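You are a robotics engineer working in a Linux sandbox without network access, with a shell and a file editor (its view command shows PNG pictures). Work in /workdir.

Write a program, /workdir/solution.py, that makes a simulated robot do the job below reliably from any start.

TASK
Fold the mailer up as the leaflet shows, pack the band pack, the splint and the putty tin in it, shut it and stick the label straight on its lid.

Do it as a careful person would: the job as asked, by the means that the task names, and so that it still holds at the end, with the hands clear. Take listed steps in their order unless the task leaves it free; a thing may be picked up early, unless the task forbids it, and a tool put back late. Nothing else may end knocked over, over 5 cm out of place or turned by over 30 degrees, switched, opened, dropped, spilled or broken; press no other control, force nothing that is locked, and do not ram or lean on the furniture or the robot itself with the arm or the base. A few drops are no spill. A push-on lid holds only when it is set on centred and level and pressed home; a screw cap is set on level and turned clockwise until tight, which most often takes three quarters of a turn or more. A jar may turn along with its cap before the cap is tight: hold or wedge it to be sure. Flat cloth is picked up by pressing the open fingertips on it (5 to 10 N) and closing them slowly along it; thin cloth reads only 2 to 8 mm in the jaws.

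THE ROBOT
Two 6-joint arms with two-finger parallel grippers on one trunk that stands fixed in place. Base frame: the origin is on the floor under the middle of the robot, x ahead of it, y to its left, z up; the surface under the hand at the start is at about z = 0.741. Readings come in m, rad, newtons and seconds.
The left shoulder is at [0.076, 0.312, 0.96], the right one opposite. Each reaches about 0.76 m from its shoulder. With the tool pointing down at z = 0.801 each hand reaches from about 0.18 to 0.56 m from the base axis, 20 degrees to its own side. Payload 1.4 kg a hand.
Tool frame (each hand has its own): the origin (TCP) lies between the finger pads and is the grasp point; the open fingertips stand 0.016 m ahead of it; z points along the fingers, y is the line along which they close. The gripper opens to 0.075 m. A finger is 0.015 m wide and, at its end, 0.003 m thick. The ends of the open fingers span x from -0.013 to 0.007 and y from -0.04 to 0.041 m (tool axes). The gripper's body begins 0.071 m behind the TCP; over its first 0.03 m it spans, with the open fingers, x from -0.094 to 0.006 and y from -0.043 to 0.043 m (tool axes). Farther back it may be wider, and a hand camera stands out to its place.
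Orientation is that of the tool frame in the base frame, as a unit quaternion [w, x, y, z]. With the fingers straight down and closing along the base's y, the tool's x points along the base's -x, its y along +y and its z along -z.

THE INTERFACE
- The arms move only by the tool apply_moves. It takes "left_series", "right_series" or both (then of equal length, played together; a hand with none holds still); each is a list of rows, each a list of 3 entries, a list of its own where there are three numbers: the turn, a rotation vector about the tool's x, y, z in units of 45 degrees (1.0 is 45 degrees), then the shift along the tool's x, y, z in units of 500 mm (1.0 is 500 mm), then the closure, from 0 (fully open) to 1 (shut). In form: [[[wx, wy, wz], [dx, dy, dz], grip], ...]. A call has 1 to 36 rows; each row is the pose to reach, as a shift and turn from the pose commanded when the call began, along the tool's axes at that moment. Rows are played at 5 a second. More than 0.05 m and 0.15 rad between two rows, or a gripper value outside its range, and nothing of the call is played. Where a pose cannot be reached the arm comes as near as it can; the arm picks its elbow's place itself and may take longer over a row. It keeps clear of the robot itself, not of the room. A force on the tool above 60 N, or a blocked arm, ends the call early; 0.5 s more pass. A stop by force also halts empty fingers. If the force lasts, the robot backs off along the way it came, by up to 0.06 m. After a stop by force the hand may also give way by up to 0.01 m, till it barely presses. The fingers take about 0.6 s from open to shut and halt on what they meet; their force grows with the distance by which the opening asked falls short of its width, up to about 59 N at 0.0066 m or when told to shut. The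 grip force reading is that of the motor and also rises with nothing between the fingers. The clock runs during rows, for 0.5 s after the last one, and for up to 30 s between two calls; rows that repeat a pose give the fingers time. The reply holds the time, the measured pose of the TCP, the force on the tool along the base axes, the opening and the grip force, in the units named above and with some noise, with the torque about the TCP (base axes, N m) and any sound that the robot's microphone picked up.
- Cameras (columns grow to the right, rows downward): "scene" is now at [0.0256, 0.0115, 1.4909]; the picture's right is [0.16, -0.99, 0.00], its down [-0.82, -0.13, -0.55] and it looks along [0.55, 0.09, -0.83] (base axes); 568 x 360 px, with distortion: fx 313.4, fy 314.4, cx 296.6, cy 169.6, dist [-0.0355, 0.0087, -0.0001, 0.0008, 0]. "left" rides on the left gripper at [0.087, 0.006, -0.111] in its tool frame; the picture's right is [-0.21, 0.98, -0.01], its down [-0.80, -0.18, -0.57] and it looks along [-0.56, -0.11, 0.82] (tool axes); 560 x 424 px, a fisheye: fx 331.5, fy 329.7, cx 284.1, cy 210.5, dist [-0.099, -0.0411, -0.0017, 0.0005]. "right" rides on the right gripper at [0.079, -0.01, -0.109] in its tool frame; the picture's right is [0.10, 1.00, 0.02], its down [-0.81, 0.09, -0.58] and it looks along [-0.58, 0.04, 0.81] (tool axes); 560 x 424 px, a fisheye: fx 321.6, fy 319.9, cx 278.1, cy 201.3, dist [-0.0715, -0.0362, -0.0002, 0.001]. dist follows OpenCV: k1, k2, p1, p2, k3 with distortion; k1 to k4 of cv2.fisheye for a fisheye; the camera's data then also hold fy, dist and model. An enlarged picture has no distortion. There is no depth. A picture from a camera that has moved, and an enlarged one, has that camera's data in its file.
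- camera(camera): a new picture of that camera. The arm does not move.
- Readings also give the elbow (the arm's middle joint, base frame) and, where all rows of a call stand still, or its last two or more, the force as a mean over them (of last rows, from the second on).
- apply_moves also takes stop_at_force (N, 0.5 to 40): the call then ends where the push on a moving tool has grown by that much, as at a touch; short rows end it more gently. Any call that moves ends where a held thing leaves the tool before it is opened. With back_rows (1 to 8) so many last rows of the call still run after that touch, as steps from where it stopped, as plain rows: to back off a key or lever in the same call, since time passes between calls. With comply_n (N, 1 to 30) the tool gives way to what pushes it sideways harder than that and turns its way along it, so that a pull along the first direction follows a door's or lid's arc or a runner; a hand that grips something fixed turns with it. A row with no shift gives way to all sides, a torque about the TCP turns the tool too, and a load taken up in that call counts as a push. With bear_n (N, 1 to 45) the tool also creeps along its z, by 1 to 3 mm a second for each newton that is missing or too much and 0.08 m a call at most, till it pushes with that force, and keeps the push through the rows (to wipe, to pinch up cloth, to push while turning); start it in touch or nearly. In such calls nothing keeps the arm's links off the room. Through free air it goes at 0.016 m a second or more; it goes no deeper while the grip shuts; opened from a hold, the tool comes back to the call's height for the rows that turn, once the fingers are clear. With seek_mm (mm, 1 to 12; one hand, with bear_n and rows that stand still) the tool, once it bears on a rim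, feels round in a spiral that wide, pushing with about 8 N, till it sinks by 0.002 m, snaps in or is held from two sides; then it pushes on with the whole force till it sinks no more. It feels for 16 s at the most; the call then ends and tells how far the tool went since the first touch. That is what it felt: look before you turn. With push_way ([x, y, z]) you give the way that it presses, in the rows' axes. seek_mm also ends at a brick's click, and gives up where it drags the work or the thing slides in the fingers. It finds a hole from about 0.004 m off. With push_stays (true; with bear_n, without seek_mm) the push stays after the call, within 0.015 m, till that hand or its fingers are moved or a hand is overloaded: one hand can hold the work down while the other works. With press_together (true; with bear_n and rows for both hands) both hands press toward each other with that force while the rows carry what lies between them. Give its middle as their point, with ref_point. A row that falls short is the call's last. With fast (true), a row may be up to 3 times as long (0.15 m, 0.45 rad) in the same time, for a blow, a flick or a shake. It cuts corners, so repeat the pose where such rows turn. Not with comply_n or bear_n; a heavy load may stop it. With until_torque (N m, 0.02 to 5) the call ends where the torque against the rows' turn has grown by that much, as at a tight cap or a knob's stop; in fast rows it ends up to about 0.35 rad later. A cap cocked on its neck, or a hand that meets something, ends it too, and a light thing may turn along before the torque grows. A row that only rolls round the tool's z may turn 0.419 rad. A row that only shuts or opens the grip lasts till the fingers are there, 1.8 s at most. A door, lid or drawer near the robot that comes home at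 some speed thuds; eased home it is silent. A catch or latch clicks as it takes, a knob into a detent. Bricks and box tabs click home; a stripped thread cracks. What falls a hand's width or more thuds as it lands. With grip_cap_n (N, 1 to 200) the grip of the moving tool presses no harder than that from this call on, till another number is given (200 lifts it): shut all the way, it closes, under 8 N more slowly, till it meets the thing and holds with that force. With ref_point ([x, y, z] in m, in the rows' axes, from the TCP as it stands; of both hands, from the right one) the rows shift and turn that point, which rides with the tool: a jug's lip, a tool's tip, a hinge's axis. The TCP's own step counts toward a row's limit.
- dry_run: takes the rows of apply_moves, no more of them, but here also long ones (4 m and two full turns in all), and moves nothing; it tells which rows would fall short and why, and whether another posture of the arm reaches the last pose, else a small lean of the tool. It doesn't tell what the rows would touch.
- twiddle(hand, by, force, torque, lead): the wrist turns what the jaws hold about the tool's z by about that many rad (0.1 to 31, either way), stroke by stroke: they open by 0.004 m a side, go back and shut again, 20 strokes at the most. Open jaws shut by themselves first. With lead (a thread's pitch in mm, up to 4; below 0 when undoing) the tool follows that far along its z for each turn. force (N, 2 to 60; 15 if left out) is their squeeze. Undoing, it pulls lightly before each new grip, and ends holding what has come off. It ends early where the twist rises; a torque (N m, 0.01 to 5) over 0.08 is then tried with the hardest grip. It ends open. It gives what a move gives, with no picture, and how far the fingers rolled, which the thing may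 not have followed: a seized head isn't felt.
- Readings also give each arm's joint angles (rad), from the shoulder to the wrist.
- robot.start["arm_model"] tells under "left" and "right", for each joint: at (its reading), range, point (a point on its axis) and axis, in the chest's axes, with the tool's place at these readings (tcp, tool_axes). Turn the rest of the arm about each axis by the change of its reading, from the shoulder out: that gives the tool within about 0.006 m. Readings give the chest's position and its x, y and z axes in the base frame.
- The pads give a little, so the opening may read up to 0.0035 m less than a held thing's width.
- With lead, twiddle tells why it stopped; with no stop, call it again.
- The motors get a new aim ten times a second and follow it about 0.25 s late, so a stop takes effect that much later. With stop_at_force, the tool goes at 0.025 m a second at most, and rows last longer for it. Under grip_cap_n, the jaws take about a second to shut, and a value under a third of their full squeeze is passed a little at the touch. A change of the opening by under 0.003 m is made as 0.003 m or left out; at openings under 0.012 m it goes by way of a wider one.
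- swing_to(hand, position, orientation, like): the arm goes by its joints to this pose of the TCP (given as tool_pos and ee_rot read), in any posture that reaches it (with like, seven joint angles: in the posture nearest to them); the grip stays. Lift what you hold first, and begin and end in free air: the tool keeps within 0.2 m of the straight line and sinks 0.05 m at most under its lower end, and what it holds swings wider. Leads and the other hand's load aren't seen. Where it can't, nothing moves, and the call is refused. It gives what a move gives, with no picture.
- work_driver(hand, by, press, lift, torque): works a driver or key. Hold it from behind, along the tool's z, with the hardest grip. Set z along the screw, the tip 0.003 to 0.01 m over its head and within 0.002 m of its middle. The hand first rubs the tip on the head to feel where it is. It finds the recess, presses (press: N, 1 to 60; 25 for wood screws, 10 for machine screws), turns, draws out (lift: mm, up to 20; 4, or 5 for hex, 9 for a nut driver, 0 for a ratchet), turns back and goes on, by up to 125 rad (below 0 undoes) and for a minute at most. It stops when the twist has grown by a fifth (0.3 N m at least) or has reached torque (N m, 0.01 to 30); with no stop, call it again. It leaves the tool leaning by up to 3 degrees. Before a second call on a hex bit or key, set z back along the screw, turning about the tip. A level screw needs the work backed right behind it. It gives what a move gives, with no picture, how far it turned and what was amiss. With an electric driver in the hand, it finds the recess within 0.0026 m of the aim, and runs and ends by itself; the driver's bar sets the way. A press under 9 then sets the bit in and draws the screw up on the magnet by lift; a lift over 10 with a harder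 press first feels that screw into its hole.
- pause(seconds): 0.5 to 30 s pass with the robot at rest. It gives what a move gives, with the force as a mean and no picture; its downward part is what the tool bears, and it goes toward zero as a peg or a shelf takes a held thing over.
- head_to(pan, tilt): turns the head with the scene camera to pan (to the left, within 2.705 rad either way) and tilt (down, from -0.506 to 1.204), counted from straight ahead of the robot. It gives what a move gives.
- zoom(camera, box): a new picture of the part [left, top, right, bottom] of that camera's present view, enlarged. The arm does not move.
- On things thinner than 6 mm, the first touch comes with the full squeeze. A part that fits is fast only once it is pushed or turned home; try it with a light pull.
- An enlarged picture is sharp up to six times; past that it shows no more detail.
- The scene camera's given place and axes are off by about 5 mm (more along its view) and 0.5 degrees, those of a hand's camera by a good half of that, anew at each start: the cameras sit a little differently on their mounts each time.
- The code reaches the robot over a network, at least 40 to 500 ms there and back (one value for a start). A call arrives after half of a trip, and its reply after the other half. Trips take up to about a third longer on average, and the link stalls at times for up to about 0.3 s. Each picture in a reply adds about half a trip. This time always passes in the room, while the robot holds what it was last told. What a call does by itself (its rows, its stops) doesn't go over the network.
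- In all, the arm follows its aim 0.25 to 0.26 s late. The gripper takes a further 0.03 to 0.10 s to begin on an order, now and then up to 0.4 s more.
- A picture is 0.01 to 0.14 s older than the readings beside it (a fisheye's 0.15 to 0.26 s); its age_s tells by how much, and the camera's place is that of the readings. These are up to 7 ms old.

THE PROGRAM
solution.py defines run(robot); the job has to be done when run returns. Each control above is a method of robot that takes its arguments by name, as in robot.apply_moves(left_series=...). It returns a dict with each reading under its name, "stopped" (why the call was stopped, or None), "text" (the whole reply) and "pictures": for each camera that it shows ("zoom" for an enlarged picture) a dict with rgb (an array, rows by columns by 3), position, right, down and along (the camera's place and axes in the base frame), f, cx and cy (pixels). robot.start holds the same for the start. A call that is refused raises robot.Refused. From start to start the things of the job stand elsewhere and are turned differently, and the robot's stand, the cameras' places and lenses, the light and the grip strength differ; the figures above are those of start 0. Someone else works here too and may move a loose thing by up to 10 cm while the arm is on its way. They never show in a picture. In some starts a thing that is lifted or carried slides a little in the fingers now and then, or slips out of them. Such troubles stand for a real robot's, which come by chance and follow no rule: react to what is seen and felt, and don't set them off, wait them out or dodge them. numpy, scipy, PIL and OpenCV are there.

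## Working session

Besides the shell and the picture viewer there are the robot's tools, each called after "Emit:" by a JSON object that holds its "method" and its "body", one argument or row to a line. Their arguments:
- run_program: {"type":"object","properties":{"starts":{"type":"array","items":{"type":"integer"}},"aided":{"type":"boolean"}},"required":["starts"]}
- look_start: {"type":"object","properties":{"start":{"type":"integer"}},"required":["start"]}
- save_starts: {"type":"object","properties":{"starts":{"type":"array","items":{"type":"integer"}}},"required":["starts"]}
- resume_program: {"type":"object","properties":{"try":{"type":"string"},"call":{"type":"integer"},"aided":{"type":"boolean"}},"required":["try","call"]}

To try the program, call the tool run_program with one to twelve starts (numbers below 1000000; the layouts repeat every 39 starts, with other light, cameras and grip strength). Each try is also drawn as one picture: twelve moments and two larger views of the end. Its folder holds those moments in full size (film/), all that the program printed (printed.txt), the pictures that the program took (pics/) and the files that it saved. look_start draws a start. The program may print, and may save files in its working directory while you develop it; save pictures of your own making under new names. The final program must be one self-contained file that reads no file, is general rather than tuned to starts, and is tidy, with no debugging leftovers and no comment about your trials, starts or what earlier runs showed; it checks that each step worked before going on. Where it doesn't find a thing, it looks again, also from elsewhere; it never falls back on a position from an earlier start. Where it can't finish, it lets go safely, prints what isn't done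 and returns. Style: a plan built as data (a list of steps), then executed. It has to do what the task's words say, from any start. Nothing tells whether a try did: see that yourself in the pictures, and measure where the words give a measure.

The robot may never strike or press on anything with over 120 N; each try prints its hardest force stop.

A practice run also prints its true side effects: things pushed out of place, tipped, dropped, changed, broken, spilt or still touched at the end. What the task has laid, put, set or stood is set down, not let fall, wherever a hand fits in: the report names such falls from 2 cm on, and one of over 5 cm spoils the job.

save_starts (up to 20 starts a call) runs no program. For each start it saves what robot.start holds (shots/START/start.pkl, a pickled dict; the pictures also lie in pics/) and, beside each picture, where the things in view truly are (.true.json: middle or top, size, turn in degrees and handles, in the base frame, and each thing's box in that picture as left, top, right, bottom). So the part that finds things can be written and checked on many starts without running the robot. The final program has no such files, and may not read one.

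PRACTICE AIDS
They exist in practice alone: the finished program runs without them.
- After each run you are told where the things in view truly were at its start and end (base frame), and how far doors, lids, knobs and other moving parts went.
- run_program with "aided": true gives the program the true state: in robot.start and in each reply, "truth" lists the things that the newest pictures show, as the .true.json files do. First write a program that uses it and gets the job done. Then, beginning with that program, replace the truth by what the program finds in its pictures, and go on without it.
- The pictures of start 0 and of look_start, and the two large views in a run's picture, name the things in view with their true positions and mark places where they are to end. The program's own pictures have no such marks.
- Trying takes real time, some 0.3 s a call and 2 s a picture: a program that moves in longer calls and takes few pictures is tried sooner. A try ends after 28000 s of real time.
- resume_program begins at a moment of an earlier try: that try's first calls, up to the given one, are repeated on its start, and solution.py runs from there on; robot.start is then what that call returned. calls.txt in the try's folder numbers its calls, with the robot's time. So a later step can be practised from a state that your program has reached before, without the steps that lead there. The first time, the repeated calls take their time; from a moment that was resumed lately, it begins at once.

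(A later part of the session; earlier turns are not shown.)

```bash
cd /workdir && W=200 sh l.sh 3 0.7 | grep -v plan
```

```text
[9s] held gap169 dq[2 12 9 22 -5 4] z[-4 4 -7]: r tip[42 166 -5] F[2 2 15] o0  M[450, 119, 736] -84 t0 | 
[19s] prise 12 want[-113 193 51]: l tip[-80 183 53] F[-0 -0 0] o36  M[450, 119, 736] -84 t0 | Lw=14
[21s] prise 14 want[-137 193 41]: l tip[-137 194 44] F[2 3 0] o36  M[450, 119, 736] -84 t0 | Lw=14
[28s] held gap163 dq[-0 12 6 33 -11 6] z[-4 6 -6]: r tip[48 -38 -7] F[2 -2 22] o0  M[449, 119, 736] -84 t0 | Lw=14
[33s] entry 4 want[-83 203 35]: l tip[-85 204 36] F[-1 -2 0] o75  M[449, 118, 736] -84 t0 | Lw=30
[46s] lift 9 want[-98 -59 104]: l tip[-103 -55 97] F[1 2 1] o75  M[449, 118, 736] -84 t0 | B=127 Lw=21 lid=6
[51s] free: l tip[-102 -55 97] F[-0 3 1] o75  M[444, 114, 736] -82 t0 | B~126 Lw=20 lid=5
[53s] over 2 want[-98 -94 62]: l tip[-99 -85 66] F[-1 1 2] o75  M[438, 110, 736] -80 t0 | B~126 Lbe=-3 Lw=32 lid=11
[55s] over 4 want[-98 -94 62]: l tip[-99 -88 62] F[-0 1 4] o75  M[438, 110, 736] -80 t0 | B~126 Lbe=-8 Lw=32 lid=10
[66s] dwell: l tip[-99 -88 62] F[0 1 4] o75  M[438, 110, 736] -80 t0 | B~126 Lbe=-8 Lw=32 lid=10
[70s] back 7 want[-90 68 143]: l tip[-90 68 144] F[2 -3 0] o75  M[423, 100, 736] -73 t0 | B=79 Lw=16
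[72s] out: l tip[-173 115 162] F[4 -8 -1] o75  M[424, 101, 736] -73 t0 | B~79 Lw=14
M[424, 101, 736] -73 t0 | B~79 Lw=14
[78s] held gap138 dq[1 14 8 18 9 3] z[-5 -0 -7]: r tip[63 3 -2] F[1 -0 22] o0  M[424, 101, 736] -73 t0 | B=69 Lw=14
[89s] prise 12 want[-20 -89 56]: l tip[-18 -61 68] F[0 -0 1] o36  M[428, 102, 736] -76 t0 | B=70 Lw~14
[90s] prise 14 want[-20 -115 44]: l tip[-21 -116 41] F[-1 1 1] o36  M[428, 102, 736] -76 t0 | B=70 Lw~14
M[428, 102, 736] -76 t0 | B=70 Lw~14
[94s] entry 3 want[-31 -98 17]: l tip[-30 -103 16] F[1 -4 4] o36  M[430, 103, 736] -77 t0 | B=70 Lw~14
[97s] lift 2 want[-33 -72 50]: l tip[-31 -67 53] F[1 1 -2] o36  M[430, 103, 736] -77 t0 | B=70 Lw~14
[98s] lift 3 want[-33 -56 56]: l tip[-31 -53 59] F[-0 -1 -1] o36  M[430, 103, 736] -77 t0 | B=70 Lw~14
[100s] lift 4 want[-32 -40 56]: l tip[-32 -37 56] F[-2 -2 0] o36  M[430, 103, 736] -77 t0 | B=70 Lw~14
[102s] lift 6 want[-32 -20 50]: l tip[-37 -24 43] F[-2 -3 1] o36  M[430, 103, 736] -77 t0 | B=70 Lw~14
[104s] free: l tip[-37 -24 44] F[-1 -1 1] o36  M[430, 103, 736] -77 t0 | B=70 Lw~14
[107s] over 2 want[-31 -5 34]: l tip[-30 -4 34] F[0 -1 -2] o36  M[430, 103, 736] -77 t0 | B=70 Lw~14
[109s] over 4 want[-31 -5 34]: l tip[-31 -3 33] F[-1 -1 -1] o36  M[430, 103, 736] -77 t0 | B=70 Lw~14
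[119s] dwell: l tip[-31 -3 33] F[0 -1 1] o36  M[430, 103, 736] -77 t0 | B=70 Lw~14
[123s] back 7 want[-33 -72 50]: l tip[-33 -72 48] F[-0 0 1] o36  M[430, 103, 736] -77 t0 | B=70 Lw~14
[124s] out: l tip[-63 -102 91] F[2 2 -1] o36  M[430, 103, 736] -77 t0 | B=70 Lw~14
M[430, 103, 736] -77 t0 | B=70 Lw~14
```

View /workdir/tmp/m.jpg

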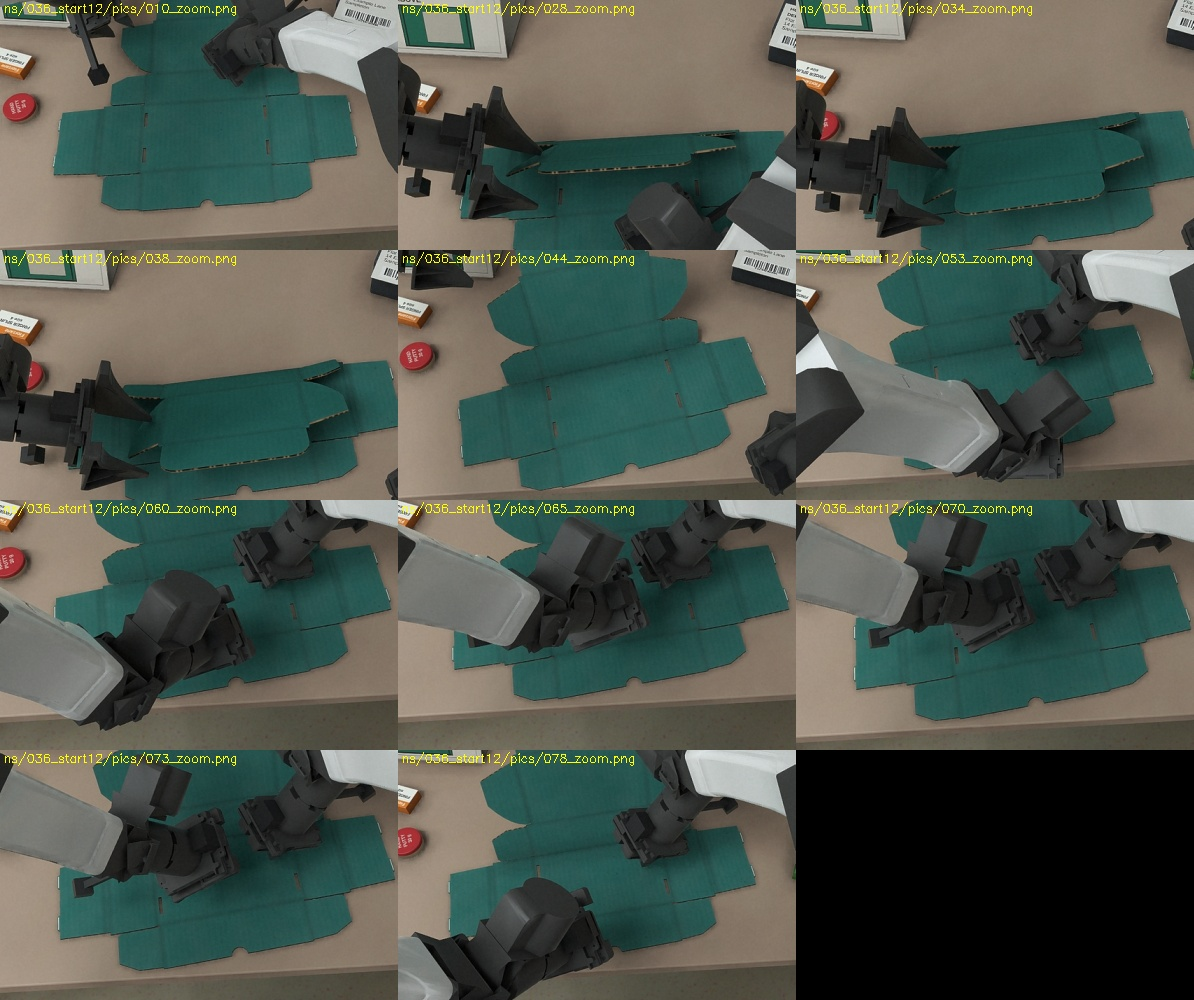

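```bash
cd /workdir && cut -c1-60 runs/036_start12/calls.txt | sed -n 30,42p; cat exp/e14.py
```

```text
30 65.5 s pause
31 69.9 s apply_moves
32 71.6 s apply_moves
33 71.9 s zoom
34 75.2 s apply_moves
35 77.5 s apply_moves
36 82.9 s apply_moves
37 88.6 s apply_moves
38 90.4 s apply_moves
39 90.6 s zoom
40 92.3 s apply_moves
41 94.3 s apply_moves
42 95.8 s apply_moves
def run(robot):
    b=stored_bench(robot);rig=b.rig;h='left';s=-1
    hinge=np.array([s*92.2,190,0.]);out=s*EX;crease=np.cross(out,EZ);radius=53.5
    def mk(lean,down,push):
        def stop(angle, reach, push=0.0, up=0.0, height=0.0, speed=0.08):
            upright = rot(-crease * lean * DEG)
            return touch(hinge + rot(crease * angle * DEG) @ out * reach + EZ * height, EZ,
                     both(near(1, upright @ out, 8, True), near(2, -upright @ EZ, 40)), out, closure=SCOOP,
                     force=up * EZ - push * rot(crease * 0.6 * angle * DEG) @ out, without=FLAPS, speed=speed)
        be=radius+6.5
        return [stop(0,be,height=14),stop(0,be),stop(0,be,0,-3),stop(0,be,0,-down),stop(0,radius-2,down,-down),stop(0,radius-1,push,-down-1),stop(0,radius-1,push,0,speed=.02),stop(9,radius,push,1.5,speed=.012),stop(0,radius,push,0),stop(0,be)]
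    first=True
    for lean in (12,22,35,50):
      for down in (1,3):
        for push in (6,10):
            ts=mk(lean,down,push);shot(b);sync(b);P=b.plan(h,ts)
            if first: b.hold('right',(45,178),ts,P,force=(-4,0,-22));first=False
            b.travel(h,P[0],SCOOP);o=f'lean{lean} down{down} push{push} z{(inverse(b.mailer)@P[0])[:3,2]*9} was{TRUE_ANGLES.get("left wing",0):.0f}'
            for a,c in ((1,3),(3,5),(5,6),(6,7),(7,8)):
                b.stroke(h,ts[a:c],P[a:c]);e=-b.mailer[:3,:3].T@b.short_of(h,P[c-1])*1000;o+=' | %.0f %.0f %.1f w%.0f'%(*e,TRUE_ANGLES.get('left wing',0))
            log(o);b.stroke(h,ts[8:]+ts[:1],[*P[8:],P[0]])
```

```bash
cd /workdir && cat > exp/e17.py <<'EOF'
def run(robot):
    b=stored_bench(robot);rig=b.rig;h='left'
    hinge=np.array([-26,-61.5,0.]);out=-EY;crease=np.cross(out,EZ);radius=65
    def mk(lean,tilt,yaw,push,down=1.5):
        R=(rot(EZ*yaw*DEG)@rot(-crease*lean*DEG)@rot(-EY*tilt*DEG)@axes(-EZ,-EX))[None]
        def stop(angle, reach, push=0.0, up=0.0, height=0.0, speed=0.08):
            return touch(hinge + rot(crease * angle * DEG) @ out * reach + EZ * height, EZ,None, out,R, closure=SCOOP,
                     force=up * EZ - push * rot(crease * 0.6 * angle * DEG) @ out, without=FLAPS, speed=speed)
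        be=radius+7
        return [stop(0,be,height=14),stop(0,be),stop(0,be,0,-3),stop(0,be,0,-down),stop(0,radius-3,down,-down),stop(0,radius-1,push,-down-1),stop(0,radius-1,push,0,speed=.02),stop(8,radius,push,1.5,speed=.012),stop(0,radius,push,0),stop(0,be)]
    V=[(lean,tilt,yaw,push) for lean in (0,17) for tilt,yaw in ((-10,18),(0,0),(20,0),(20,18),(20,-18),(35,0)) for push in (5,9)]
    ts=mk(0,-10,18,5);P=b.plan(h,ts);b.hold('right',[(0,30),(20,30),(40,30)],ts,P,force=(0,-4,-22))
    for v in V:
        ts=mk(*v);shot(b);sync(b)
        try: P=b.plan(h,ts)
        except Trouble as e: log(v,e);continue
        b.travel(h,P[0],SCOOP);o=f'{v} was{TRUE_ANGLES.get("front",0):.0f}'
        for a,c in ((1,3),(3,5),(5,6),(6,7),(7,8)):
            b.stroke(h,ts[a:c],P[a:c]);e=-b.mailer[:3,:3].T@b.short_of(h,P[c-1])*1000;o+=' | %.0f %.1f'%(*e[1:],)
        log(o,'F%.0f'%TRUE_ANGLES.get('front',0),'OK' if e[1]<12 else '--');b.stroke(h,ts[8:]+ts[:1],[*P[8:],P[0]])
EOF
sh f.sh e17
```

```text
 cpu 0.7992253303527832
```

Emit:
{"method": "run_program", "body": {
  "starts": [12,25],
  "aided": true
}}

```text
start 12: the program ran to its end; ended at 279 s after 211 calls; force stops 0; side effects: kit box is still touched; picture: runs/037_start12/film.png
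truly, at the start (base frame, m): mailer middle [0.45, 0.119, 0.736], turned -84.0 degrees; band pack middle [0.473, -0.23, 0.743], turned -16.0 degrees; mailer inside top [0.454, 0.119, 0.737], turned -84.0 degrees; splint middle [0.573, 0.466, 0.744], turned 74.0 degrees; putty tin middle [0.482, 0.424, 0.743], turned 27.0 degrees; label middle [0.66, -0.149, 0.809], turned -109.0 degrees; mailer right front ear middle [0.372, -0.017, 0.736], turned to -0.0 degrees (shut 90.0, open 0.0); mailer right wall top middle [0.468, -0.05, 0.736], turned to 0.0 degrees (shut 90.0, open 0.0); mailer right inner wall middle [0.472, -0.084, 0.736], turned to 0.0 degrees (shut 90.0, open 0.0); mailer right outer wall middle [0.464, -0.015, 0.736], turned to 0.0 degrees (shut 90.0, open 0.0); mailer front wall middle [0.358, 0.109, 0.736], turned to 0.0 degrees (shut 90.0, open 0.0); mailer right back ear middle [0.555, 0.002, 0.736], turned to 0.0 degrees (shut 90.0, open 0.0); mailer back wall middle [0.543, 0.129, 0.736], turned to -0.0 degrees (shut 90.0, open 0.0); mailer left front ear middle [0.346, 0.236, 0.736], turned to -0.0 degrees (shut 90.0, open 0.0); mailer left inner wall middle [0.429, 0.322, 0.736], turned to 0.0 degrees (shut 90.0, open 0.0); mailer right lid wing middle [0.647, 0.024, 0.736], turned to 0.0 degrees (shut 90.0, open 0.0)
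truly, at the end (base frame, m): mailer middle [0.451, 0.119, 0.736], turned -84.0 degrees; band pack middle [0.473, -0.23, 0.743], turned -16.0 degrees; mailer inside top [0.455, 0.119, 0.737], turned -84.0 degrees; splint middle [0.573, 0.466, 0.744], turned 74.0 degrees; putty tin middle [0.482, 0.424, 0.743], turned 27.0 degrees; label middle [0.66, -0.149, 0.809], turned -109.0 degrees; mailer front wall middle [0.359, 0.11, 0.736], turned to 1.2 degrees (shut 90.0, open 0.0); mailer back wall middle [0.544, 0.128, 0.736], turned to 0.0 degrees (shut 90.0, open 0.0); mailer left front ear middle [0.347, 0.237, 0.736], turned to 0.0 degrees (shut 90.0, open 0.0); mailer right outer wall middle [0.464, -0.015, 0.736], turned to 0.1 degrees (shut 90.0, open 0.0); mailer right back ear middle [0.555, 0.001, 0.736], turned to 0.0 degrees (shut 90.0, open 0.0); mailer left outer wall middle [0.438, 0.253, 0.736], turned to 0.0 degrees (shut 90.0, open 0.0); mailer right wall top middle [0.468, -0.05, 0.736], turned to -0.0 degrees (shut 90.0, open 0.0); mailer left back ear middle [0.53, 0.255, 0.736], turned to 0.0 degrees (shut 90.0, open 0.0); mailer lid middle [0.635, 0.137, 0.736], turned to -0.0 degrees (shut 90.0, open 0.0); mailer right front ear middle [0.372, -0.017, 0.736], turned to 0.0 degrees (shut 90.0, open 0.0)
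truly, parts that move: mailer right front ear turns from 90 (shut) to 0 (open) degrees: -0 at the start, -0 to -0 on the way, 0 at the end; mailer right wall top turns from 90 (shut) to 0 (open) degrees: 0 at the start, 0 to 0 on the way, -0 at the end; mailer right inner wall turns from 90 (shut) to 0 (open) degrees: 0 at the start, 0 to 0 on the way, 0 at the end; mailer right outer wall turns from 90 (shut) to 0 (open) degrees: 0 at the start, 0 to 0.1 on the way, 0.1 at the end; mailer front wall turns from 90 (shut) to 0 (open) degrees: 0 at the start, 0 to 6.2 on the way, 1.2 at the end; mailer right back ear turns from 90 (shut) to 0 (open) degrees: 0 at the start, 0 to 0 on the way, 0 at the end; mailer back wall turns from 90 (shut) to 0 (open) degrees: -0 at the start, -0 to -0 on the way, 0 at the end; mailer left front ear turns from 90 (shut) to 0 (open) degrees: -0 at the start, -0 to -0 on the way, 0 at the end

start 25: the program crashed; ended at 13 s after 5 calls; force stops 0; side effects: kit box is still touched; picture: runs/037_start25/film.png
truly, at the start (base frame, m): mailer middle [0.447, 0.078, 0.742], turned -120.0 degrees; band pack middle [0.415, 0.291, 0.749], turned 13.0 degrees; mailer inside top [0.451, 0.076, 0.743], turned -120.0 degrees; splint middle [0.636, 0.293, 0.748], turned -41.0 degrees; putty tin middle [0.621, -0.255, 0.749], turned 63.0 degrees; label middle [0.739, -0.16, 0.815], turned -96.0 degrees; mailer left front ear middle [0.43, 0.234, 0.742], turned to -0.0 degrees (shut 90.0, open 0.0); mailer right inner wall middle [0.347, -0.099, 0.742], turned to 0.0 degrees (shut 90.0, open 0.0); mailer right wall top middle [0.364, -0.07, 0.742], turned to 0.0 degrees (shut 90.0, open 0.0)
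truly, at the end (base frame, m): mailer middle [0.447, 0.078, 0.742], turned -120.0 degrees; band pack middle [0.415, 0.291, 0.749], turned 13.0 degrees; mailer inside top [0.451, 0.076, 0.743], turned -120.0 degrees; splint middle [0.636, 0.293, 0.748], turned -41.0 degrees; putty tin middle [0.621, -0.255, 0.749], turned 63.0 degrees; label middle [0.739, -0.16, 0.815], turned -96.0 degrees; mailer back wall middle [0.528, 0.032, 0.742], turned to 0.0 degrees (shut 90.0, open 0.0); mailer front wall middle [0.367, 0.124, 0.742], turned to 0.0 degrees (shut 90.0, open 0.0); mailer left front ear middle [0.43, 0.234, 0.742], turned to 0.0 degrees (shut 90.0, open 0.0); mailer right outer wall middle [0.381, -0.039, 0.742], turned to 0.0 degrees (shut 90.0, open 0.0); mailer right back ear middle [0.464, -0.078, 0.742], turned to 0.0 degrees (shut 90.0, open 0.0); mailer left outer wall middle [0.514, 0.196, 0.742], turned to 0.0 degrees (shut 90.0, open 0.0); mailer left back ear middle [0.59, 0.144, 0.742], turned to 0.0 degrees (shut 90.0, open 0.0); mailer lid middle [0.608, -0.013, 0.742], turned to -0.0 degrees (shut 90.0, open 0.0); mailer right wall top middle [0.364, -0.07, 0.742], turned to -0.0 degrees (shut 90.0, open 0.0); mailer right front ear middle [0.305, 0.012, 0.742], turned to 0.0 degrees (shut 90.0, open 0.0)
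truly, parts that move: mailer left front ear turns from 90 (shut) to 0 (open) degrees: -0 at the start, -0 to -0 on the way, 0 at the end; mailer right inner wall turns from 90 (shut) to 0 (open) degrees: 0 at the start, 0 to 0 on the way, 0 at the end; mailer right wall top turns from 90 (shut) to 0 (open) degrees: 0 at the start, 0 to 0 on the way, -0 at the end; mailer back wall turns from 90 (shut) to 0 (open) degrees: -0 at the start, -0 to -0 on the way, 0 at the end; mailer front wall turns from 90 (shut) to 0 (open) degrees: 0 at the start, 0 to 0 on the way, 0 at the end; mailer right outer wall turns from 90 (shut) to 0 (open) degrees: 0 at the start, 0 to 0 on the way, 0 at the end; mailer right back ear turns from 90 (shut) to 0 (open) degrees: 0 at the start, 0 to 0 on the way, 0 at the end; mailer left outer wall turns from 90 (shut) to 0 (open) degrees: 0 at the start, 0 to 0 on the way, 0 at the end
Traceback (most recent call last):
  File "solution.py", line 1012, in run
    b.travel(h,P[0],SCOOP);o=f'{v} was{TRUE_ANGLES.get("front",0):.0f}'
    ~~~~~~~~^^^^^^^^^^^^^^
  File "solution.py", line 744, in travel
    raise Trouble(f"the {hand} hand was stopped on its way")
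<run_path>.Trouble: the left hand was stopped on its way
```

```bash
cd /workdir && for d in $(ls -d runs/* | tail -2); do cut -c1-110 $d/log.txt; done
```

```text
[6s] held gap163 dq[1 15 10 20 15 -2] z[-7 -0 -6]: r tip[2 21 -2] F[0 4 20] o0  M[450, 119, 736] -84 t0 | 
   >> [12s]  left hand out of reach, approached as far as the arm can: row 1 (row 1: the arm would meet the ot
   >> [14s]  left hand out of reach, approached as far as the arm can: row 1 (row 1: the arm would meet the ot
   >> [15s]  left hand out of reach, approached as far as the arm can: row 1 (row 1: the arm would meet the ot
   >> [18s]  left hand out of reach, approached as far as the arm can: row 5 (row 5: the arm would meet the ot
   >> [22s]  the left forearm leant on something, up to 7 N
(0, -10, 18, 5) was-0 | -1 13.8 | -11 13.4 | -5 12.7 | 11 8.6 | 19 2.3 F-0 --
   >> [23s]  left hand out of reach, approached as far as the arm can: row 1 (row 1: the arm would meet the ot
   >> [24s]  the left forearm leant on something, up to 6 N
   >> [25s]  left hand out of reach, approached as far as the arm can: row 1 (row 1: the arm would meet the ot
   >> [26s]  left hand out of reach, approached as far as the arm can: row 1 (row 1: the arm would meet the ot
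   >> [28s]  the left forearm leant on something, up to 10 N
   >> [30s]  the left forearm leant on something, up to 10 N
   >> [31s]  the left forearm leant on something, up to 9 N
(0, -10, 18, 9) was-0 | 12 9.7 | 2 9.7 | 34 4.6 | 34 5.4 | 35 -0.9 F-0 --
   >> [33s]  left hand out of reach, approached as far as the arm can: row 3 (row 3: the arm would meet the ot
   >> [35s]  the left forearm leant on something, up to 7 N
(0, 0, 0, 5) was-0 | 5 2.6 | -2 3.2 | 5 3.4 | 32 6.9 | 43 7.7 F-0 --
(0, 0, 0, 9) was-0 | 7 3.6 | 0 3.4 | 68 13.4 | 73 17.1 | 72 19.4 F-0 --
(0, 20, 0, 5) was-0 | 6 2.6 | -2 2.9 | 2 3.5 | 45 15.0 | 50 15.1 F-0 --
(0, 20, 0, 9) was-0 | 6 2.3 | -1 2.9 | 81 25.3 | 86 29.1 | 83 29.3 F-0 --
(0, 20, 18, 5) was-0 | 5 2.7 | -2 3.2 | 1 3.6 | 46 15.8 | 49 15.3 F-0 --
(0, 20, 18, 9) was-0 | 6 2.5 | -1 3.6 | 78 27.4 | 83 31.3 | 83 32.0 F-0 --
(0, 20, -18, 5) was-0 | 5 2.2 | -3 2.7 | 11 4.4 | 45 13.0 | 48 12.9 F-0 --
(0, 20, -18, 9) was-0 | 6 3.4 | -1 3.1 | 82 22.3 | 85 25.5 | 84 26.5 F-0 --
(0, 35, 0, 5) was-0 | 5 1.9 | -2 3.1 | 2 3.3 | 48 16.8 | 50 17.4 F-0 --
(0, 35, 0, 9) was-0 | 5 2.4 | -2 3.3 | 80 26.1 | 87 32.4 | 87 33.7 F-0 --
   >> [148s]  left hand out of reach, approached as far as the arm can: row 3 (row 3: the arm would meet the o
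   >> [149s]  left hand out of reach, approached as far as the arm can: row 1 (row 1: the arm would meet the o
   >> [152s]  left hand out of reach, approached as far as the arm can: row 2 (row 2: the arm would meet the o
   >> [154s]  left hand out of reach, approached as far as the arm can: row 3 (row 3: the arm would meet the o
(17, -10, 18, 5) was-0 | 5 1.2 | -3 2.8 | -2 2.7 | -2 2.7 | 4 -5.1 F-0 OK
   >> [156s]  left hand out of reach, approached as far as the arm can: row 1 (row 1: the arm would meet the o
   >> [162s]  left hand out of reach, approached as far as the arm can: row 1 (row 1: the arm would meet the o
   >> [164s]  left hand out of reach, approached as far as the arm can: row 3 (row 3: the arm would meet the o
   >> [167s]  left hand out of reach, approached as far as the arm can: row 5 (row 5: the arm would meet the o
(17, -10, 18, 9) was-0 | -3 -0.4 | -5 -0.1 | -4 0.7 | -3 0.7 | -3 -7.2 F1 OK
   >> [169s]  left hand out of reach, approached as far as the arm can: row 1 (row 1: the arm would meet the o
(17, 0, 0, 5) was1 | -3 0.3 | -2 1.7 | 1 1.2 | 1 1.0 | 2 -1.2 F6 OK
(17, 0, 0, 9) was0 | -0 -0.2 | -8 0.2 | 3 1.7 | 3 2.0 | 47 25.4 F0 --
(17, 20, 0, 5) was-0 | -4 -0.1 | -12 -0.6 | -9 0.2 | -9 0.3 | 40 23.4 F-0 --
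(17, 20, 0, 9) was-0 | -2 -0.2 | -9 -0.2 | 57 33.7 | 66 41.0 | 67 41.5 F-0 --
(17, 20, 18, 5) was-0 | -4 -0.0 | -12 -0.5 | -9 -0.0 | 35 20.8 | 38 23.9 F-0 --
(17, 20, 18, 9) was-0 | -4 -0.2 | -1 3.1 | 54 30.8 | 60 36.6 | 61 38.9 F-0 --
(17, 20, -18, 5) was-0 | -4 -0.2 | -11 -0.4 | 1 3.3 | 2 3.6 | 42 23.6 F-0 --
(17, 20, -18, 9) was-0 | -2 0.1 | -10 -0.3 | 2 2.0 | 3 2.3 | 3 -0.0 F6 OK
(17, 35, 0, 5) was0 | -4 -0.6 | -12 -0.8 | -9 -0.0 | 39 24.9 | 44 26.8 F0 --
(17, 35, 0, 9) was0 | -5 -0.7 | -7 -0.4 | 3 1.6 | 4 2.2 | 4 -0.0 F6 OK
[7s] held gap133 dq[2 14 8 16 3 -2] z[-3 -0 -8]: r tip[5 21 -1] F[-2 4 22] o0  M[447, 78, 742] -120 t0 | 
   >> [12s]  left hand out of reach, approached as far as the arm can: row 20 (row 20: the arm would meet the 
```

```bash
cd /workdir && grep "would meet" runs/037_start25/log.txt | head -1; python3 - <<'EOF'
s=open('exp/e17.py').read()
a=s.index("        be=radius+7");b=s.index("    for v in V")
s=s[:a]+'''        be=radius+6
        return [stop(0,be,height=14),stop(0,be),stop(0,be,0,-down),stop(0,radius-1,push,-down,speed=.04),stop(0,radius-1,push,-down/2,speed=.02),stop(0,radius-1,8,0,speed=.02),stop(9,radius,8,1.5,speed=.012),stop(0,radius,8,0),stop(0,be)]
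    V=[(lean,tilt,yaw,push,down) for lean in (12,28) for tilt,yaw in ((0,0),(25,0),(25,-18),(25,18)) for push,down in ((9,4),(11,4),(11,6))]
    ts=mk(0,0,18,5);P=b.plan(h,ts);b.hold('right',[(10,40),(30,40)],ts,P,force=(0,-5,-22),like=near(2,(-1,-.4,-1),30))
'''+s[b:]
s=s.replace("((1,3),(3,5),(5,6),(6,7),(7,8))","((1,3),(3,4),(4,5),(5,6),(6,7))").replace("ts[8:]","ts[7:]").replace("P[8:]","P[7:]")
open('exp/e17.py','w').write(s)
EOF
sh f.sh e17
```

```text
   >> [12s]  left hand out of reach, approached as far as the arm can: row 20 (row 20: the arm would meet the other arm; short by 0.021 m and 0.017 rad)
 cpu 0.6423642635345459
```

Emit:
{"method": "run_program", "body": {
  "starts": [12,25],
  "aided": true
}}

```text
start 12: the program ran to its end; ended at 327 s after 197 calls; force stops 0; side effects: kit box is still touched; picture: runs/038_start12/film.png
truly, at the start (base frame, m): mailer middle [0.45, 0.119, 0.736], turned -84.0 degrees; band pack middle [0.473, -0.23, 0.743], turned -16.0 degrees; mailer inside top [0.454, 0.119, 0.737], turned -84.0 degrees; splint middle [0.573, 0.466, 0.744], turned 74.0 degrees; putty tin middle [0.482, 0.424, 0.743], turned 27.0 degrees; label middle [0.66, -0.149, 0.809], turned -109.0 degrees; mailer right front ear middle [0.372, -0.017, 0.736], turned to -0.0 degrees (shut 90.0, open 0.0); mailer right wall top middle [0.468, -0.05, 0.736], turned to 0.0 degrees (shut 90.0, open 0.0); mailer right inner wall middle [0.472, -0.084, 0.736], turned to 0.0 degrees (shut 90.0, open 0.0); mailer right outer wall middle [0.464, -0.015, 0.736], turned to 0.0 degrees (shut 90.0, open 0.0); mailer front wall middle [0.358, 0.109, 0.736], turned to 0.0 degrees (shut 90.0, open 0.0); mailer right back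 ear middle [0.555, 0.002, 0.736], turned to 0.0 degrees (shut 90.0, open 0.0); mailer back wall middle [0.543, 0.129, 0.736], turned to -0.0 degrees (shut 90.0, open 0.0); mailer left front ear middle [0.346, 0.236, 0.736], turned to -0.0 degrees (shut 90.0, open 0.0); mailer left inner wall middle [0.429, 0.322, 0.736], turned to 0.0 degrees (shut 90.0, open 0.0); mailer right lid wing middle [0.647, 0.024, 0.736], turned to 0.0 degrees (shut 90.0, open 0.0)
truly, at the end (base frame, m): mailer middle [0.454, 0.119, 0.736], turned -86.0 degrees; band pack middle [0.473, -0.23, 0.743], turned -16.0 degrees; mailer inside top [0.458, 0.119, 0.737], turned -86.0 degrees; splint middle [0.573, 0.466, 0.744], turned 74.0 degrees; putty tin middle [0.482, 0.424, 0.743], turned 27.0 degrees; label middle [0.66, -0.149, 0.809], turned -109.0 degrees; mailer front wall middle [0.361, 0.113, 0.736], turned to 0.2 degrees (shut 90.0, open 0.0); mailer back wall middle [0.547, 0.125, 0.736], turned to 0.0 degrees (shut 90.0, open 0.0); mailer left front ear middle [0.354, 0.24, 0.736], turned to 0.0 degrees (shut 90.0, open 0.0); mailer right outer wall middle [0.463, -0.016, 0.736], turned to 0.0 degrees (shut 90.0, open 0.0); mailer right back ear middle [0.554, -0.002, 0.736], turned to 0.1 degrees (shut 90.0, open 0.0); mailer lid middle [0.638, 0.131, 0.736], turned to -0.0 degrees (shut 90.0, open 0.0); mailer right wall top middle [0.465, -0.05, 0.736], turned to -0.0 degrees (shut 90.0, open 0.0); mailer left back ear middle [0.537, 0.252, 0.736], turned to 0.0 degrees (shut 90.0, open 0.0); mailer left outer wall middle [0.445, 0.254, 0.736], turned to 0.0 degrees (shut 90.0, open 0.0); mailer right front ear middle [0.371, -0.014, 0.736], turned to 0.0 degrees (shut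 90.0, open 0.0)
truly, parts that move: mailer right front ear turns from 90 (shut) to 0 (open) degrees: -0 at the start, -0 to -0 on the way, 0 at the end; mailer right wall top turns from 90 (shut) to 0 (open) degrees: 0 at the start, 0 to 0 on the way, -0 at the end; mailer right inner wall turns from 90 (shut) to 0 (open) degrees: 0 at the start, 0 to 0 on the way, 0 at the end; mailer right outer wall turns from 90 (shut) to 0 (open) degrees: 0 at the start, 0 to 0 on the way, 0 at the end; mailer front wall turns from 90 (shut) to 0 (open) degrees: 0 at the start, 0 to 7.9 on the way, 0.2 at the end; mailer right back ear turns from 90 (shut) to 0 (open) degrees: 0 at the start, 0 to 0.1 on the way, 0.1 at the end; mailer back wall turns from 90 (shut) to 0 (open) degrees: -0 at the start, -0 to -0 on the way, 0 at the end; mailer left front ear turns from 90 (shut) to 0 (open) degrees: -0 at the start, -0 to -0 on the way, 0 at the end

start 25: the program ran to its end; ended at 198 s after 131 calls; force stops 0; side effects: kit box is still touched; picture: runs/038_start25/film.png
truly, at the start (base frame, m): mailer middle [0.447, 0.078, 0.742], turned -120.0 degrees; band pack middle [0.415, 0.291, 0.749], turned 13.0 degrees; mailer inside top [0.451, 0.076, 0.743], turned -120.0 degrees; splint middle [0.636, 0.293, 0.748], turned -41.0 degrees; putty tin middle [0.621, -0.255, 0.749], turned 63.0 degrees; label middle [0.739, -0.16, 0.815], turned -96.0 degrees; mailer left front ear middle [0.43, 0.234, 0.742], turned to -0.0 degrees (shut 90.0, open 0.0); mailer right inner wall middle [0.347, -0.099, 0.742], turned to 0.0 degrees (shut 90.0, open 0.0); mailer right wall top middle [0.364, -0.07, 0.742], turned to 0.0 degrees (shut 90.0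, open 0.0)
truly, at the end (base frame, m): mailer middle [0.457, 0.073, 0.742], turned -126.0 degrees; band pack middle [0.415, 0.291, 0.749], turned 13.0 degrees; mailer inside top [0.46, 0.071, 0.743], turned -126.0 degrees; splint middle [0.636, 0.293, 0.748], turned -41.0 degrees; putty tin middle [0.621, -0.255, 0.749], turned 63.0 degrees; label middle [0.739, -0.16, 0.815], turned -96.0 degrees; mailer back wall middle [0.533, 0.019, 0.742], turned to 0.0 degrees (shut 90.0, open 0.0); mailer front wall middle [0.382, 0.127, 0.742], turned to -0.0 degrees (shut 90.0, open 0.0); mailer left front ear middle [0.457, 0.23, 0.742], turned to 0.0 degrees (shut 90.0, open 0.0); mailer right back ear middle [0.458, -0.084, 0.742], turned to 0.1 degrees (shut 90.0, open 0.0); mailer right outer wall middle [0.379, -0.037, 0.742], turned to 0.0 degrees (shut 90.0, open 0.0); mailer lid middle [0.607, -0.034, 0.742], turned to -0.0 degrees (shut 90.0, open 0.0); mailer left back ear middle [0.606, 0.123, 0.742], turned to 0.0 degrees (shut 90.0, open 0.0); mailer right wall top middle [0.358, -0.065, 0.742], turned to 0.0 degrees (shut 90.0, open 0.0); mailer left outer wall middle [0.536, 0.183, 0.742], turned to 0.0 degrees (shut 90.0, open 0.0); mailer right front ear middle [0.308, 0.023, 0.742], turned to 0.0 degrees (shut 90.0, open 0.0)
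truly, parts that move: mailer left front ear turns from 90 (shut) to 0 (open) degrees: -0 at the start, -0 to -0 on the way, 0 at the end; mailer right inner wall turns from 90 (shut) to 0 (open) degrees: 0 at the start, 0 to 0 on the way, 0 at the end; mailer right wall top turns from 90 (shut) to 0 (open) degrees: 0 at the start, 0 to 0 on the way, 0 at the end; mailer back wall turns from 90 (shut) to 0 (open) degrees: -0 at the start, -0 to -0 on the way, 0 at the end; mailer right back ear turns from 90 (shut) to 0 (open) degrees: 0 at the start, 0 to 0.1 on the way, 0.1 at the end; mailer right outer wall turns from 90 (shut) to 0 (open) degrees: 0 at the start, 0 to 0.1 on the way, 0 at the end; mailer front wall turns from 90 (shut) to 0 (open) degrees: 0 at the start, 0 to 1.2 on the way, -0 at the end; mailer lid turns from 90 (shut) to 0 (open) degrees: -0 at the start, -0 to -0 on the way, -0 at the end
```

```bash
cd /workdir && for d in $(ls -d runs/* | tail -2); do grep -c '>>' $d/log.txt; grep -v '>>' $d/log.txt | cut -c1-110; done
```

```text
3
[7s] held gap165 dq[1 14 11 22 9 2] z[-6 -0 -7]: r tip[12 30 -2] F[-2 6 20] o0  M[450, 119, 736] -84 t0 | 
(12, 0, 0, 9, 4) was-0 | -3 -0.1 | 3 1.0 | 3 1.2 | 3 1.5 | 4 -0.7 F7 OK
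(12, 0, 0, 11, 4) was1 | -4 -0.1 | -2 0.7 | -1 2.2 | 3 2.3 | 3 -1.2 F6 OK
(12, 0, 0, 11, 6) was1 | -4 -0.1 | 3 0.9 | -1 1.3 | 2 2.3 | 3 -1.4 F7 OK
(12, 25, 0, 9, 4) was1 | -2 -0.0 | 3 0.9 | 3 1.0 | 3 1.6 | 3 -1.3 F7 OK
(12, 25, 0, 11, 4) was1 | -3 -0.4 | 4 1.4 | 5 1.8 | 3 1.8 | 4 -0.2 F7 OK
(12, 25, 0, 11, 6) was1 | -5 -0.7 | 4 0.7 | 4 1.5 | 3 1.1 | 4 -0.9 F8 OK
(12, 25, -18, 9, 4) was1 | -2 -0.5 | 2 0.6 | 2 1.2 | 2 1.4 | 2 -1.9 F7 OK
(12, 25, -18, 11, 4) was1 | -2 -0.2 | 4 1.0 | 7 1.7 | 5 1.2 | 6 -2.0 F7 OK
(12, 25, -18, 11, 6) was1 | -0 -0.1 | 3 0.7 | 3 1.2 | 2 1.0 | 2 -1.4 F8 OK
(12, 25, 18, 9, 4) was1 | -3 -0.4 | 57 27.2 | 65 34.1 | 64 36.9 | 64 39.1 F0 --
(12, 25, 18, 11, 4) was-0 | -2 -0.2 | 71 37.3 | 79 45.3 | 59 34.9 | 63 37.9 F-0 --
(12, 25, 18, 11, 6) was-0 | -4 -0.4 | 65 31.9 | 76 43.4 | 61 35.8 | 63 37.2 F-0 --
(28, 0, 0, 9, 4) was-0 | -3 -0.1 | 37 20.1 | 41 23.8 | 42 26.6 | 42 27.4 F-0 --
(28, 0, 0, 11, 4) was-0 | -2 -0.1 | 46 25.9 | 50 30.4 | 38 25.0 | 39 26.9 F-0 --
(28, 0, 0, 11, 6) was-0 | -2 -0.5 | 3 3.3 | 3 3.6 | 3 3.6 | 35 24.0 F-0 --
(28, 25, 0, 9, 4) was-0 | -2 -0.0 | -5 0.7 | -4 1.3 | 39 31.7 | 53 41.8 F-0 --
(28, 25, 0, 11, 4) was-0 | -3 0.0 | 55 35.7 | 63 46.7 | 50 37.8 | 51 40.7 F-0 --
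(28, 25, 0, 11, 6) was-0 | -3 -0.3 | 3 2.8 | 3 3.2 | 2 2.9 | 50 40.2 F-0 --
(28, 25, -18, 9, 4) was-0 | -3 -0.3 | 2 3.2 | 2 3.6 | 2 3.5 | 59 44.2 F-0 --
(28, 25, -18, 11, 4) was-0 | -4 -0.1 | 1 1.4 | 2 1.8 | 1 1.4 | 1 -2.6 F6 OK
(28, 25, -18, 11, 6) was0 | -2 -0.3 | 1 1.1 | 2 1.5 | 1 1.6 | 1 -1.5 F6 OK
(28, 25, 18, 9, 4) was0 | -3 0.1 | 36 24.1 | 44 32.9 | 46 35.4 | 49 41.0 F0 --
(28, 25, 18, 11, 4) was0 | -3 -0.3 | 47 32.3 | 55 43.3 | 43 35.2 | 45 35.9 F0 --
(28, 25, 18, 11, 6) was0 | -4 -0.4 | -7 0.7 | -7 0.7 | 32 27.9 | 46 38.3 F0 --
0
[6s] held gap136 dq[3 13 10 14 15 -3] z[-5 -3 -7]: r tip[15 35 -1] F[-1 5 21] o0  M[447, 78, 742] -120 t0 | 
(12, 0, 0, 9, 4) was0 | -3 -0.9 | 3 0.2 | 4 0.7 | 3 0.3 | 15 2.7 F0 --
(12, 0, 0, 11, 4) was0 | -6 -0.9 | 7 0.2 | 9 1.4 | 8 2.0 | 68 35.2 F0 --
(12, 0, 0, 11, 6) was0 | -6 -0.7 | 4 0.4 | 7 1.9 | 6 1.3 | 69 37.1 F1 --
(12, 25, 0, 9, 4) was1 | -3 -0.9 | 3 0.1 | 4 0.9 | 3 1.1 | 71 38.1 F1 --
(12, 25, 0, 11, 4) was1 | -6 -1.3 | 84 37.2 | 92 44.4 | 70 34.5 | 72 34.5 F0 --
(12, 25, 0, 11, 6) was-0 | -3 -0.8 | 4 -0.1 | 12 2.6 | 54 22.4 | 71 33.8 F0 --
(12, 25, -18, 9, 4) the left hand has no reach at stop 0 of its stroke
(12, 25, -18, 11, 4) the left hand has no reach at stop 0 of its stroke
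(12, 25, -18, 11, 6) the left hand has no reach at stop 0 of its stroke
(12, 25, 18, 9, 4) was-0 | -8 -1.2 | 64 29.5 | 73 37.3 | 71 38.2 | 70 39.1 F-0 --
(12, 25, 18, 11, 4) was-0 | -7 -1.3 | 79 39.0 | 87 47.5 | 66 36.1 | 70 38.3 F-0 --
(12, 25, 18, 11, 6) was-0 | -6 -1.2 | 74 32.4 | 84 44.5 | 68 35.3 | 69 38.2 F-0 --
(28, 0, 0, 9, 4) was-0 | -6 -1.3 | 53 34.2 | 64 44.3 | 67 50.7 | 66 51.9 F-0 --
(28, 0, 0, 11, 4) was-0 | -4 -1.2 | 67 46.5 | 78 59.4 | 60 46.6 | 63 50.5 F-0 --
(28, 0, 0, 11, 6) was-0 | -6 -1.4 | 59 38.0 | 74 54.7 | 63 48.4 | 63 48.4 F-0 --
(28, 25, 0, 9, 4) the left hand has no reach at stop 0 of its stroke
(28, 25, 0, 11, 4) the left hand has no reach at stop 0 of its stroke
(28, 25, 0, 11, 6) the left hand has no reach at stop 0 of its stroke
(28, 25, -18, 9, 4) the left hand has no reach at stop 0 of its stroke
(28, 25, -18, 11, 4) the left hand has no reach at stop 0 of its stroke
(28, 25, -18, 11, 6) the left hand has no reach at stop 0 of its stroke
(28, 25, 18, 9, 4) was-0 | -4 -1.1 | 47 33.3 | 59 45.2 | 61 48.3 | 60 50.3 F-0 --
(28, 25, 18, 11, 4) was-0 | -7 -1.5 | 62 46.8 | 70 56.0 | 55 44.9 | 59 48.0 F-0 --
(28, 25, 18, 11, 6) was-0 | -5 -1.4 | 53 36.8 | 67 53.3 | 57 45.1 | 58 49.1 F-0 --
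```

```bash
cd /workdir && cat >> exp/dev.py <<'EOF'
def peek(b,h,p,w=50):
    if FAKE: return
    a=b.arms[h];v=View(b.rig.robot.start['pictures'][h]);u=v.project(apply(b.mailer,np.array(p)*MM),a.at@a.camera_mount())
    u=np.clip(u,[w+1,w*.63+1],[559-w,423-w*.63])
    take_truth(b.rig.robot.zoom(camera=h,box=[int(u[0]-w),int(u[1]-w*.63),int(u[0]+w),int(u[1]+w*.63)]))
EOF
python3 - <<'EOF'
s=open('exp/e17.py').read()
a=s.index("        be=radius+6")
s=s[:a]+'''        be=radius+9
        return [stop(0,be,height=14),stop(0,be),stop(0,be,0,-down),stop(0,radius-1,7.5,-down,speed=.04),stop(0,radius-1,push,-down/2,speed=.02),stop(0,radius-1,push,0,speed=.02),stop(9,radius,push,1.5,speed=.012),stop(0,radius,push,0),stop(0,be)]
    V=[(lean,tilt,yaw,push,4) for lean in (-10,-3,4) for tilt,yaw in ((0,0),(0,25),(20,0)) for push in (5,7.5)]
    ts=mk(-10,0,18,5);P=b.plan(h,ts);b.hold('right',[(0,45),(30,45)],ts,P,force=(0,-5,-22),like=near(2,(-1,-.6,-1),30))
    for v in V:
        ts=mk(*v);shot(b);sync(b)
        try: P=b.plan(h,ts);b.travel(h,P[0],SCOOP)
        except Trouble as e: log(v,e);continue
        o=f'{v} was{TRUE_ANGLES.get("front",0):.0f}'
        for a,c in ((1,3),(3,4),(4,5),(5,6),(6,7)):
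            b.stroke(h,ts[a:c],P[a:c]);e=-b.mailer[:3,:3].T@b.short_of(h,P[c-1])*1000;o+=' | %.0f %.0f %.1f'%(*e,)
            if v[1:4]==(0,0,7.5) and c in (3,5,7): peek(b,h,(-26,-126,2),40)
        log(o,'F%.0f'%TRUE_ANGLES.get('front',0),'OK' if e[1]<12 else '--');b.stroke(h,ts[7:]+ts[:1],[*P[7:],P[0]])
'''
open('exp/e17.py','w').write(s)
EOF
sh f.sh e17 25
```

```text
 cpu 0.5909423828125
```

Emit:
{"method": "run_program", "body": {
  "starts": [25],
  "aided": true
}}

```text
start 25: the program ran to its end; ended at 219 s after 155 calls; force stops 0; side effects: kit box is still touched; picture: runs/039_start25/film.png
truly, at the start (base frame, m): mailer middle [0.447, 0.078, 0.742], turned -120.0 degrees; band pack middle [0.415, 0.291, 0.749], turned 13.0 degrees; mailer inside top [0.451, 0.076, 0.743], turned -120.0 degrees; splint middle [0.636, 0.293, 0.748], turned -41.0 degrees; putty tin middle [0.621, -0.255, 0.749], turned 63.0 degrees; label middle [0.739, -0.16, 0.815], turned -96.0 degrees; mailer left front ear middle [0.43, 0.234, 0.742], turned to -0.0 degrees (shut 90.0, open 0.0); mailer right inner wall middle [0.347, -0.099, 0.742], turned to 0.0 degrees (shut 90.0, open 0.0); mailer right wall top middle [0.364, -0.07, 0.742], turned to 0.0 degrees (shut 90.0, open 0.0)
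truly, at the end (base frame, m): mailer middle [0.44, 0.081, 0.742], turned -120.0 degrees; band pack middle [0.415, 0.292, 0.749], turned 13.0 degrees; mailer inside top [0.444, 0.079, 0.743], turned -120.0 degrees; splint middle [0.636, 0.293, 0.748], turned -41.0 degrees; putty tin middle [0.621, -0.255, 0.749], turned 63.0 degrees; label middle [0.739, -0.16, 0.815], turned -96.0 degrees; mailer back wall middle [0.521, 0.035, 0.742], turned to 0.0 degrees (shut 90.0, open 0.0); mailer front wall middle [0.36, 0.127, 0.742], turned to 0.5 degrees (shut 90.0, open 0.0); mailer left front ear middle [0.424, 0.237, 0.742], turned to 0.4 degrees (shut 90.0, open 0.0); mailer right back ear middle [0.457, -0.075, 0.742], turned to 0.0 degrees (shut 90.0, open 0.0); mailer lid middle [0.601, -0.01, 0.742], turned to -0.0 degrees (shut 90.0, open 0.0); mailer right outer wall middle [0.374, -0.037, 0.742], turned to 0.1 degrees (shut 90.0, open 0.0); mailer left back ear middle [0.583, 0.146, 0.742], turned to 0.0 degrees (shut 90.0, open 0.0); mailer left outer wall middle [0.507, 0.198, 0.742], turned to 0.0 degrees (shut 90.0, open 0.0); mailer right front ear middle [0.298, 0.015, 0.742], turned to 0.0 degrees (shut 90.0, open 0.0); mailer right wall top middle [0.356, -0.067, 0.742], turned to -0.0 degrees (shut 90.0, open 0.0)
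truly, parts that move: mailer left front ear turns from 90 (shut) to 0 (open) degrees: -0 at the start, -0 to 0.4 on the way, 0.4 at the end; mailer right inner wall turns from 90 (shut) to 0 (open) degrees: 0 at the start, 0 to 0 on the way, 0 at the end; mailer right wall top turns from 90 (shut) to 0 (open) degrees: 0 at the start, 0 to 0 on the way, -0 at the end; mailer back wall turns from 90 (shut) to 0 (open) degrees: -0 at the start, -0 to -0 on the way, 0 at the end; mailer right back ear turns from 90 (shut) to 0 (open) degrees: 0 at the start, 0 to 0 on the way, 0 at the end; mailer lid turns from 90 (shut) to 0 (open) degrees: -0 at the start, -0 to -0 on the way, -0 at the end; mailer right outer wall turns from 90 (shut) to 0 (open) degrees: 0 at the start, 0 to 0.1 on the way, 0.1 at the end; mailer left back ear turns from 90 (shut) to 0 (open) degrees: 0 at the start, 0 to 0 on the way, 0 at the end
```

```bash
cd /workdir && for d in $(ls -d runs/* | tail -1); do grep -c '>>' $d/log.txt; grep -v '>>' $d/log.txt | cut -c1-130; python3 tools/mont.py tmp/m.jpg 3 0.7 $(grep -l '"left"' $d/pics/*zoom.json | sed 's/json/png/'); ls $d/pics | head -5; cat $(ls $d/pics/*zoom.json | head -1) | tr -d ' \n' | cut -c1-400; done
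```

```text
0
[6s] held gap139 dq[3 14 9 15 15 -3] z[-5 -3 -7]: r tip[5 40 -1] F[-1 5 21] o0  M[447, 78, 742] -120 t0 | 
(-10, 0, 0, 5, 4) was0 | 1 -2 8.7 | 4 68 7.3 | 2 54 6.3 | 1 49 7.4 | 1 47 6.9 F-0 --
(-10, 0, 0, 7.5, 4) was0 | 1 -1 8.3 | 2 56 5.8 | 3 61 7.4 | 3 70 14.1 | 3 71 13.2 F-0 --
(-10, 0, 25, 5, 4) was0 | -0 -1 8.5 | -1 54 6.3 | -3 55 6.1 | -3 51 6.7 | -2 49 7.3 F-0 --
(-10, 0, 25, 7.5, 4) was0 | -1 1 8.3 | -1 51 5.9 | -1 59 7.4 | -1 68 9.9 | -2 70 10.7 F-0 --
(-10, 20, 0, 5, 4) was-0 | 0 0 8.1 | -3 55 6.2 | -3 55 6.2 | -2 50 6.1 | -2 47 6.8 F-0 --
(-10, 20, 0, 7.5, 4) was0 | -2 3 8.0 | -2 57 5.8 | -3 67 7.0 | -3 69 9.9 | -4 71 10.9 F-0 --
(-3, 0, 0, 5, 4) was-0 | 0 -2 3.8 | 7 66 10.8 | 4 47 5.6 | 4 46 9.7 | 3 48 12.7 F-0 --
(-3, 0, 0, 7.5, 4) was-0 | 1 -1 4.2 | 6 65 9.2 | 6 70 12.6 | 4 73 18.9 | 4 72 18.6 F-0 --
(-3, 0, 25, 5, 4) was-0 | 2 -2 4.4 | 0 50 5.9 | -0 53 6.3 | -2 47 8.9 | -2 48 10.2 F-0 --
(-3, 0, 25, 7.5, 4) was-0 | -2 -3 4.2 | -0 59 6.9 | 0 71 11.2 | -0 73 15.9 | -1 72 16.1 F-0 --
(-3, 20, 0, 5, 4) was-0 | -1 -1 3.8 | -4 69 9.7 | -3 51 6.0 | -1 49 9.2 | -2 50 11.6 F-0 --
(-3, 20, 0, 7.5, 4) was-0 | -4 0 3.6 | -5 69 9.3 | -6 72 14.4 | -4 74 18.5 | -4 72 19.1 F-0 --
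(4, 0, 0, 5, 4) was-0 | 1 -3 -0.2 | 4 3 -0.2 | 5 2 -0.3 | 4 2 0.2 | 5 42 16.0 F1 --
(4, 0, 0, 7.5, 4) was0 | 2 -5 -0.3 | 3 3 -0.3 | 3 4 0.9 | 3 4 1.3 | 5 33 5.1 F0 --
(4, 0, 25, 5, 4) was0 | 0 -2 -0.1 | 3 1 -0.6 | 0 -1 -0.4 | 1 0 -0.2 | 3 42 14.2 F1 --
(4, 0, 25, 7.5, 4) was-0 | 1 -3 -0.5 | 3 1 -0.5 | 3 1 -0.3 | 4 2 0.0 | 3 68 25.9 F1 --
(4, 20, 0, 5, 4) was0 | 1 -5 -0.5 | -1 3 -0.3 | 0 3 -0.3 | 0 3 -0.1 | -5 43 15.8 F1 --
(4, 20, 0, 7.5, 4) was0 | -1 -1 -0.5 | -1 4 -0.1 | -1 4 0.1 | -1 4 0.7 | -5 61 20.4 F0 --
000_left.json
000_left.png
000_right.json
000_right.png
000_scene.json
{"position":[0.0307,0.0064,1.4967],"right":[0.0851,-0.9964,0.0],"down":[-0.7855,-0.067,-0.6152],"along":[0.6129,0.0524,-0.7884],"f":738.2,"cx":318.1,"cy":76.5,"age_s":0.037}Traceback (most recent call last):
  File "/workdir/tools/mont.py", line 16, in <module>
    mont(sys.argv[4:],sys.argv[1],int(sys.argv[2]),float(sys.argv[3]))
    ~~~~^^^^^^^^^^^^^^^^^^^^^^^^^^^^^^^^^^^^^^^^^^^^^^^^^^^^^^^^^^^^^^
  File "/workdir/tools/mont.py", line 9, in mont
    h=max(i.shape[0] for i in ims);w=max(i.shape[1] for i in ims)
ValueError: max() iterable argument is empty
```

```bash
cd /workdir && cat > tools/peeks.py <<'EOF'
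import json,glob,sys,os
d=sorted(glob.glob('runs/*'))[int(os.environ.get('R',-1))]
fs=[f[:-4]+'png' for f in sorted(glob.glob(d+'/pics/*zoom.json')) if json.load(open(f))['position'][2]<1.4]
os.system(f'python3 tools/mont.py tmp/m.jpg {sys.argv[1]} {sys.argv[2]} '+' '.join(fs[-int(sys.argv[3]):]))
EOF
python3 tools/peeks.py 3 1 3
```

```text
(no output)
```

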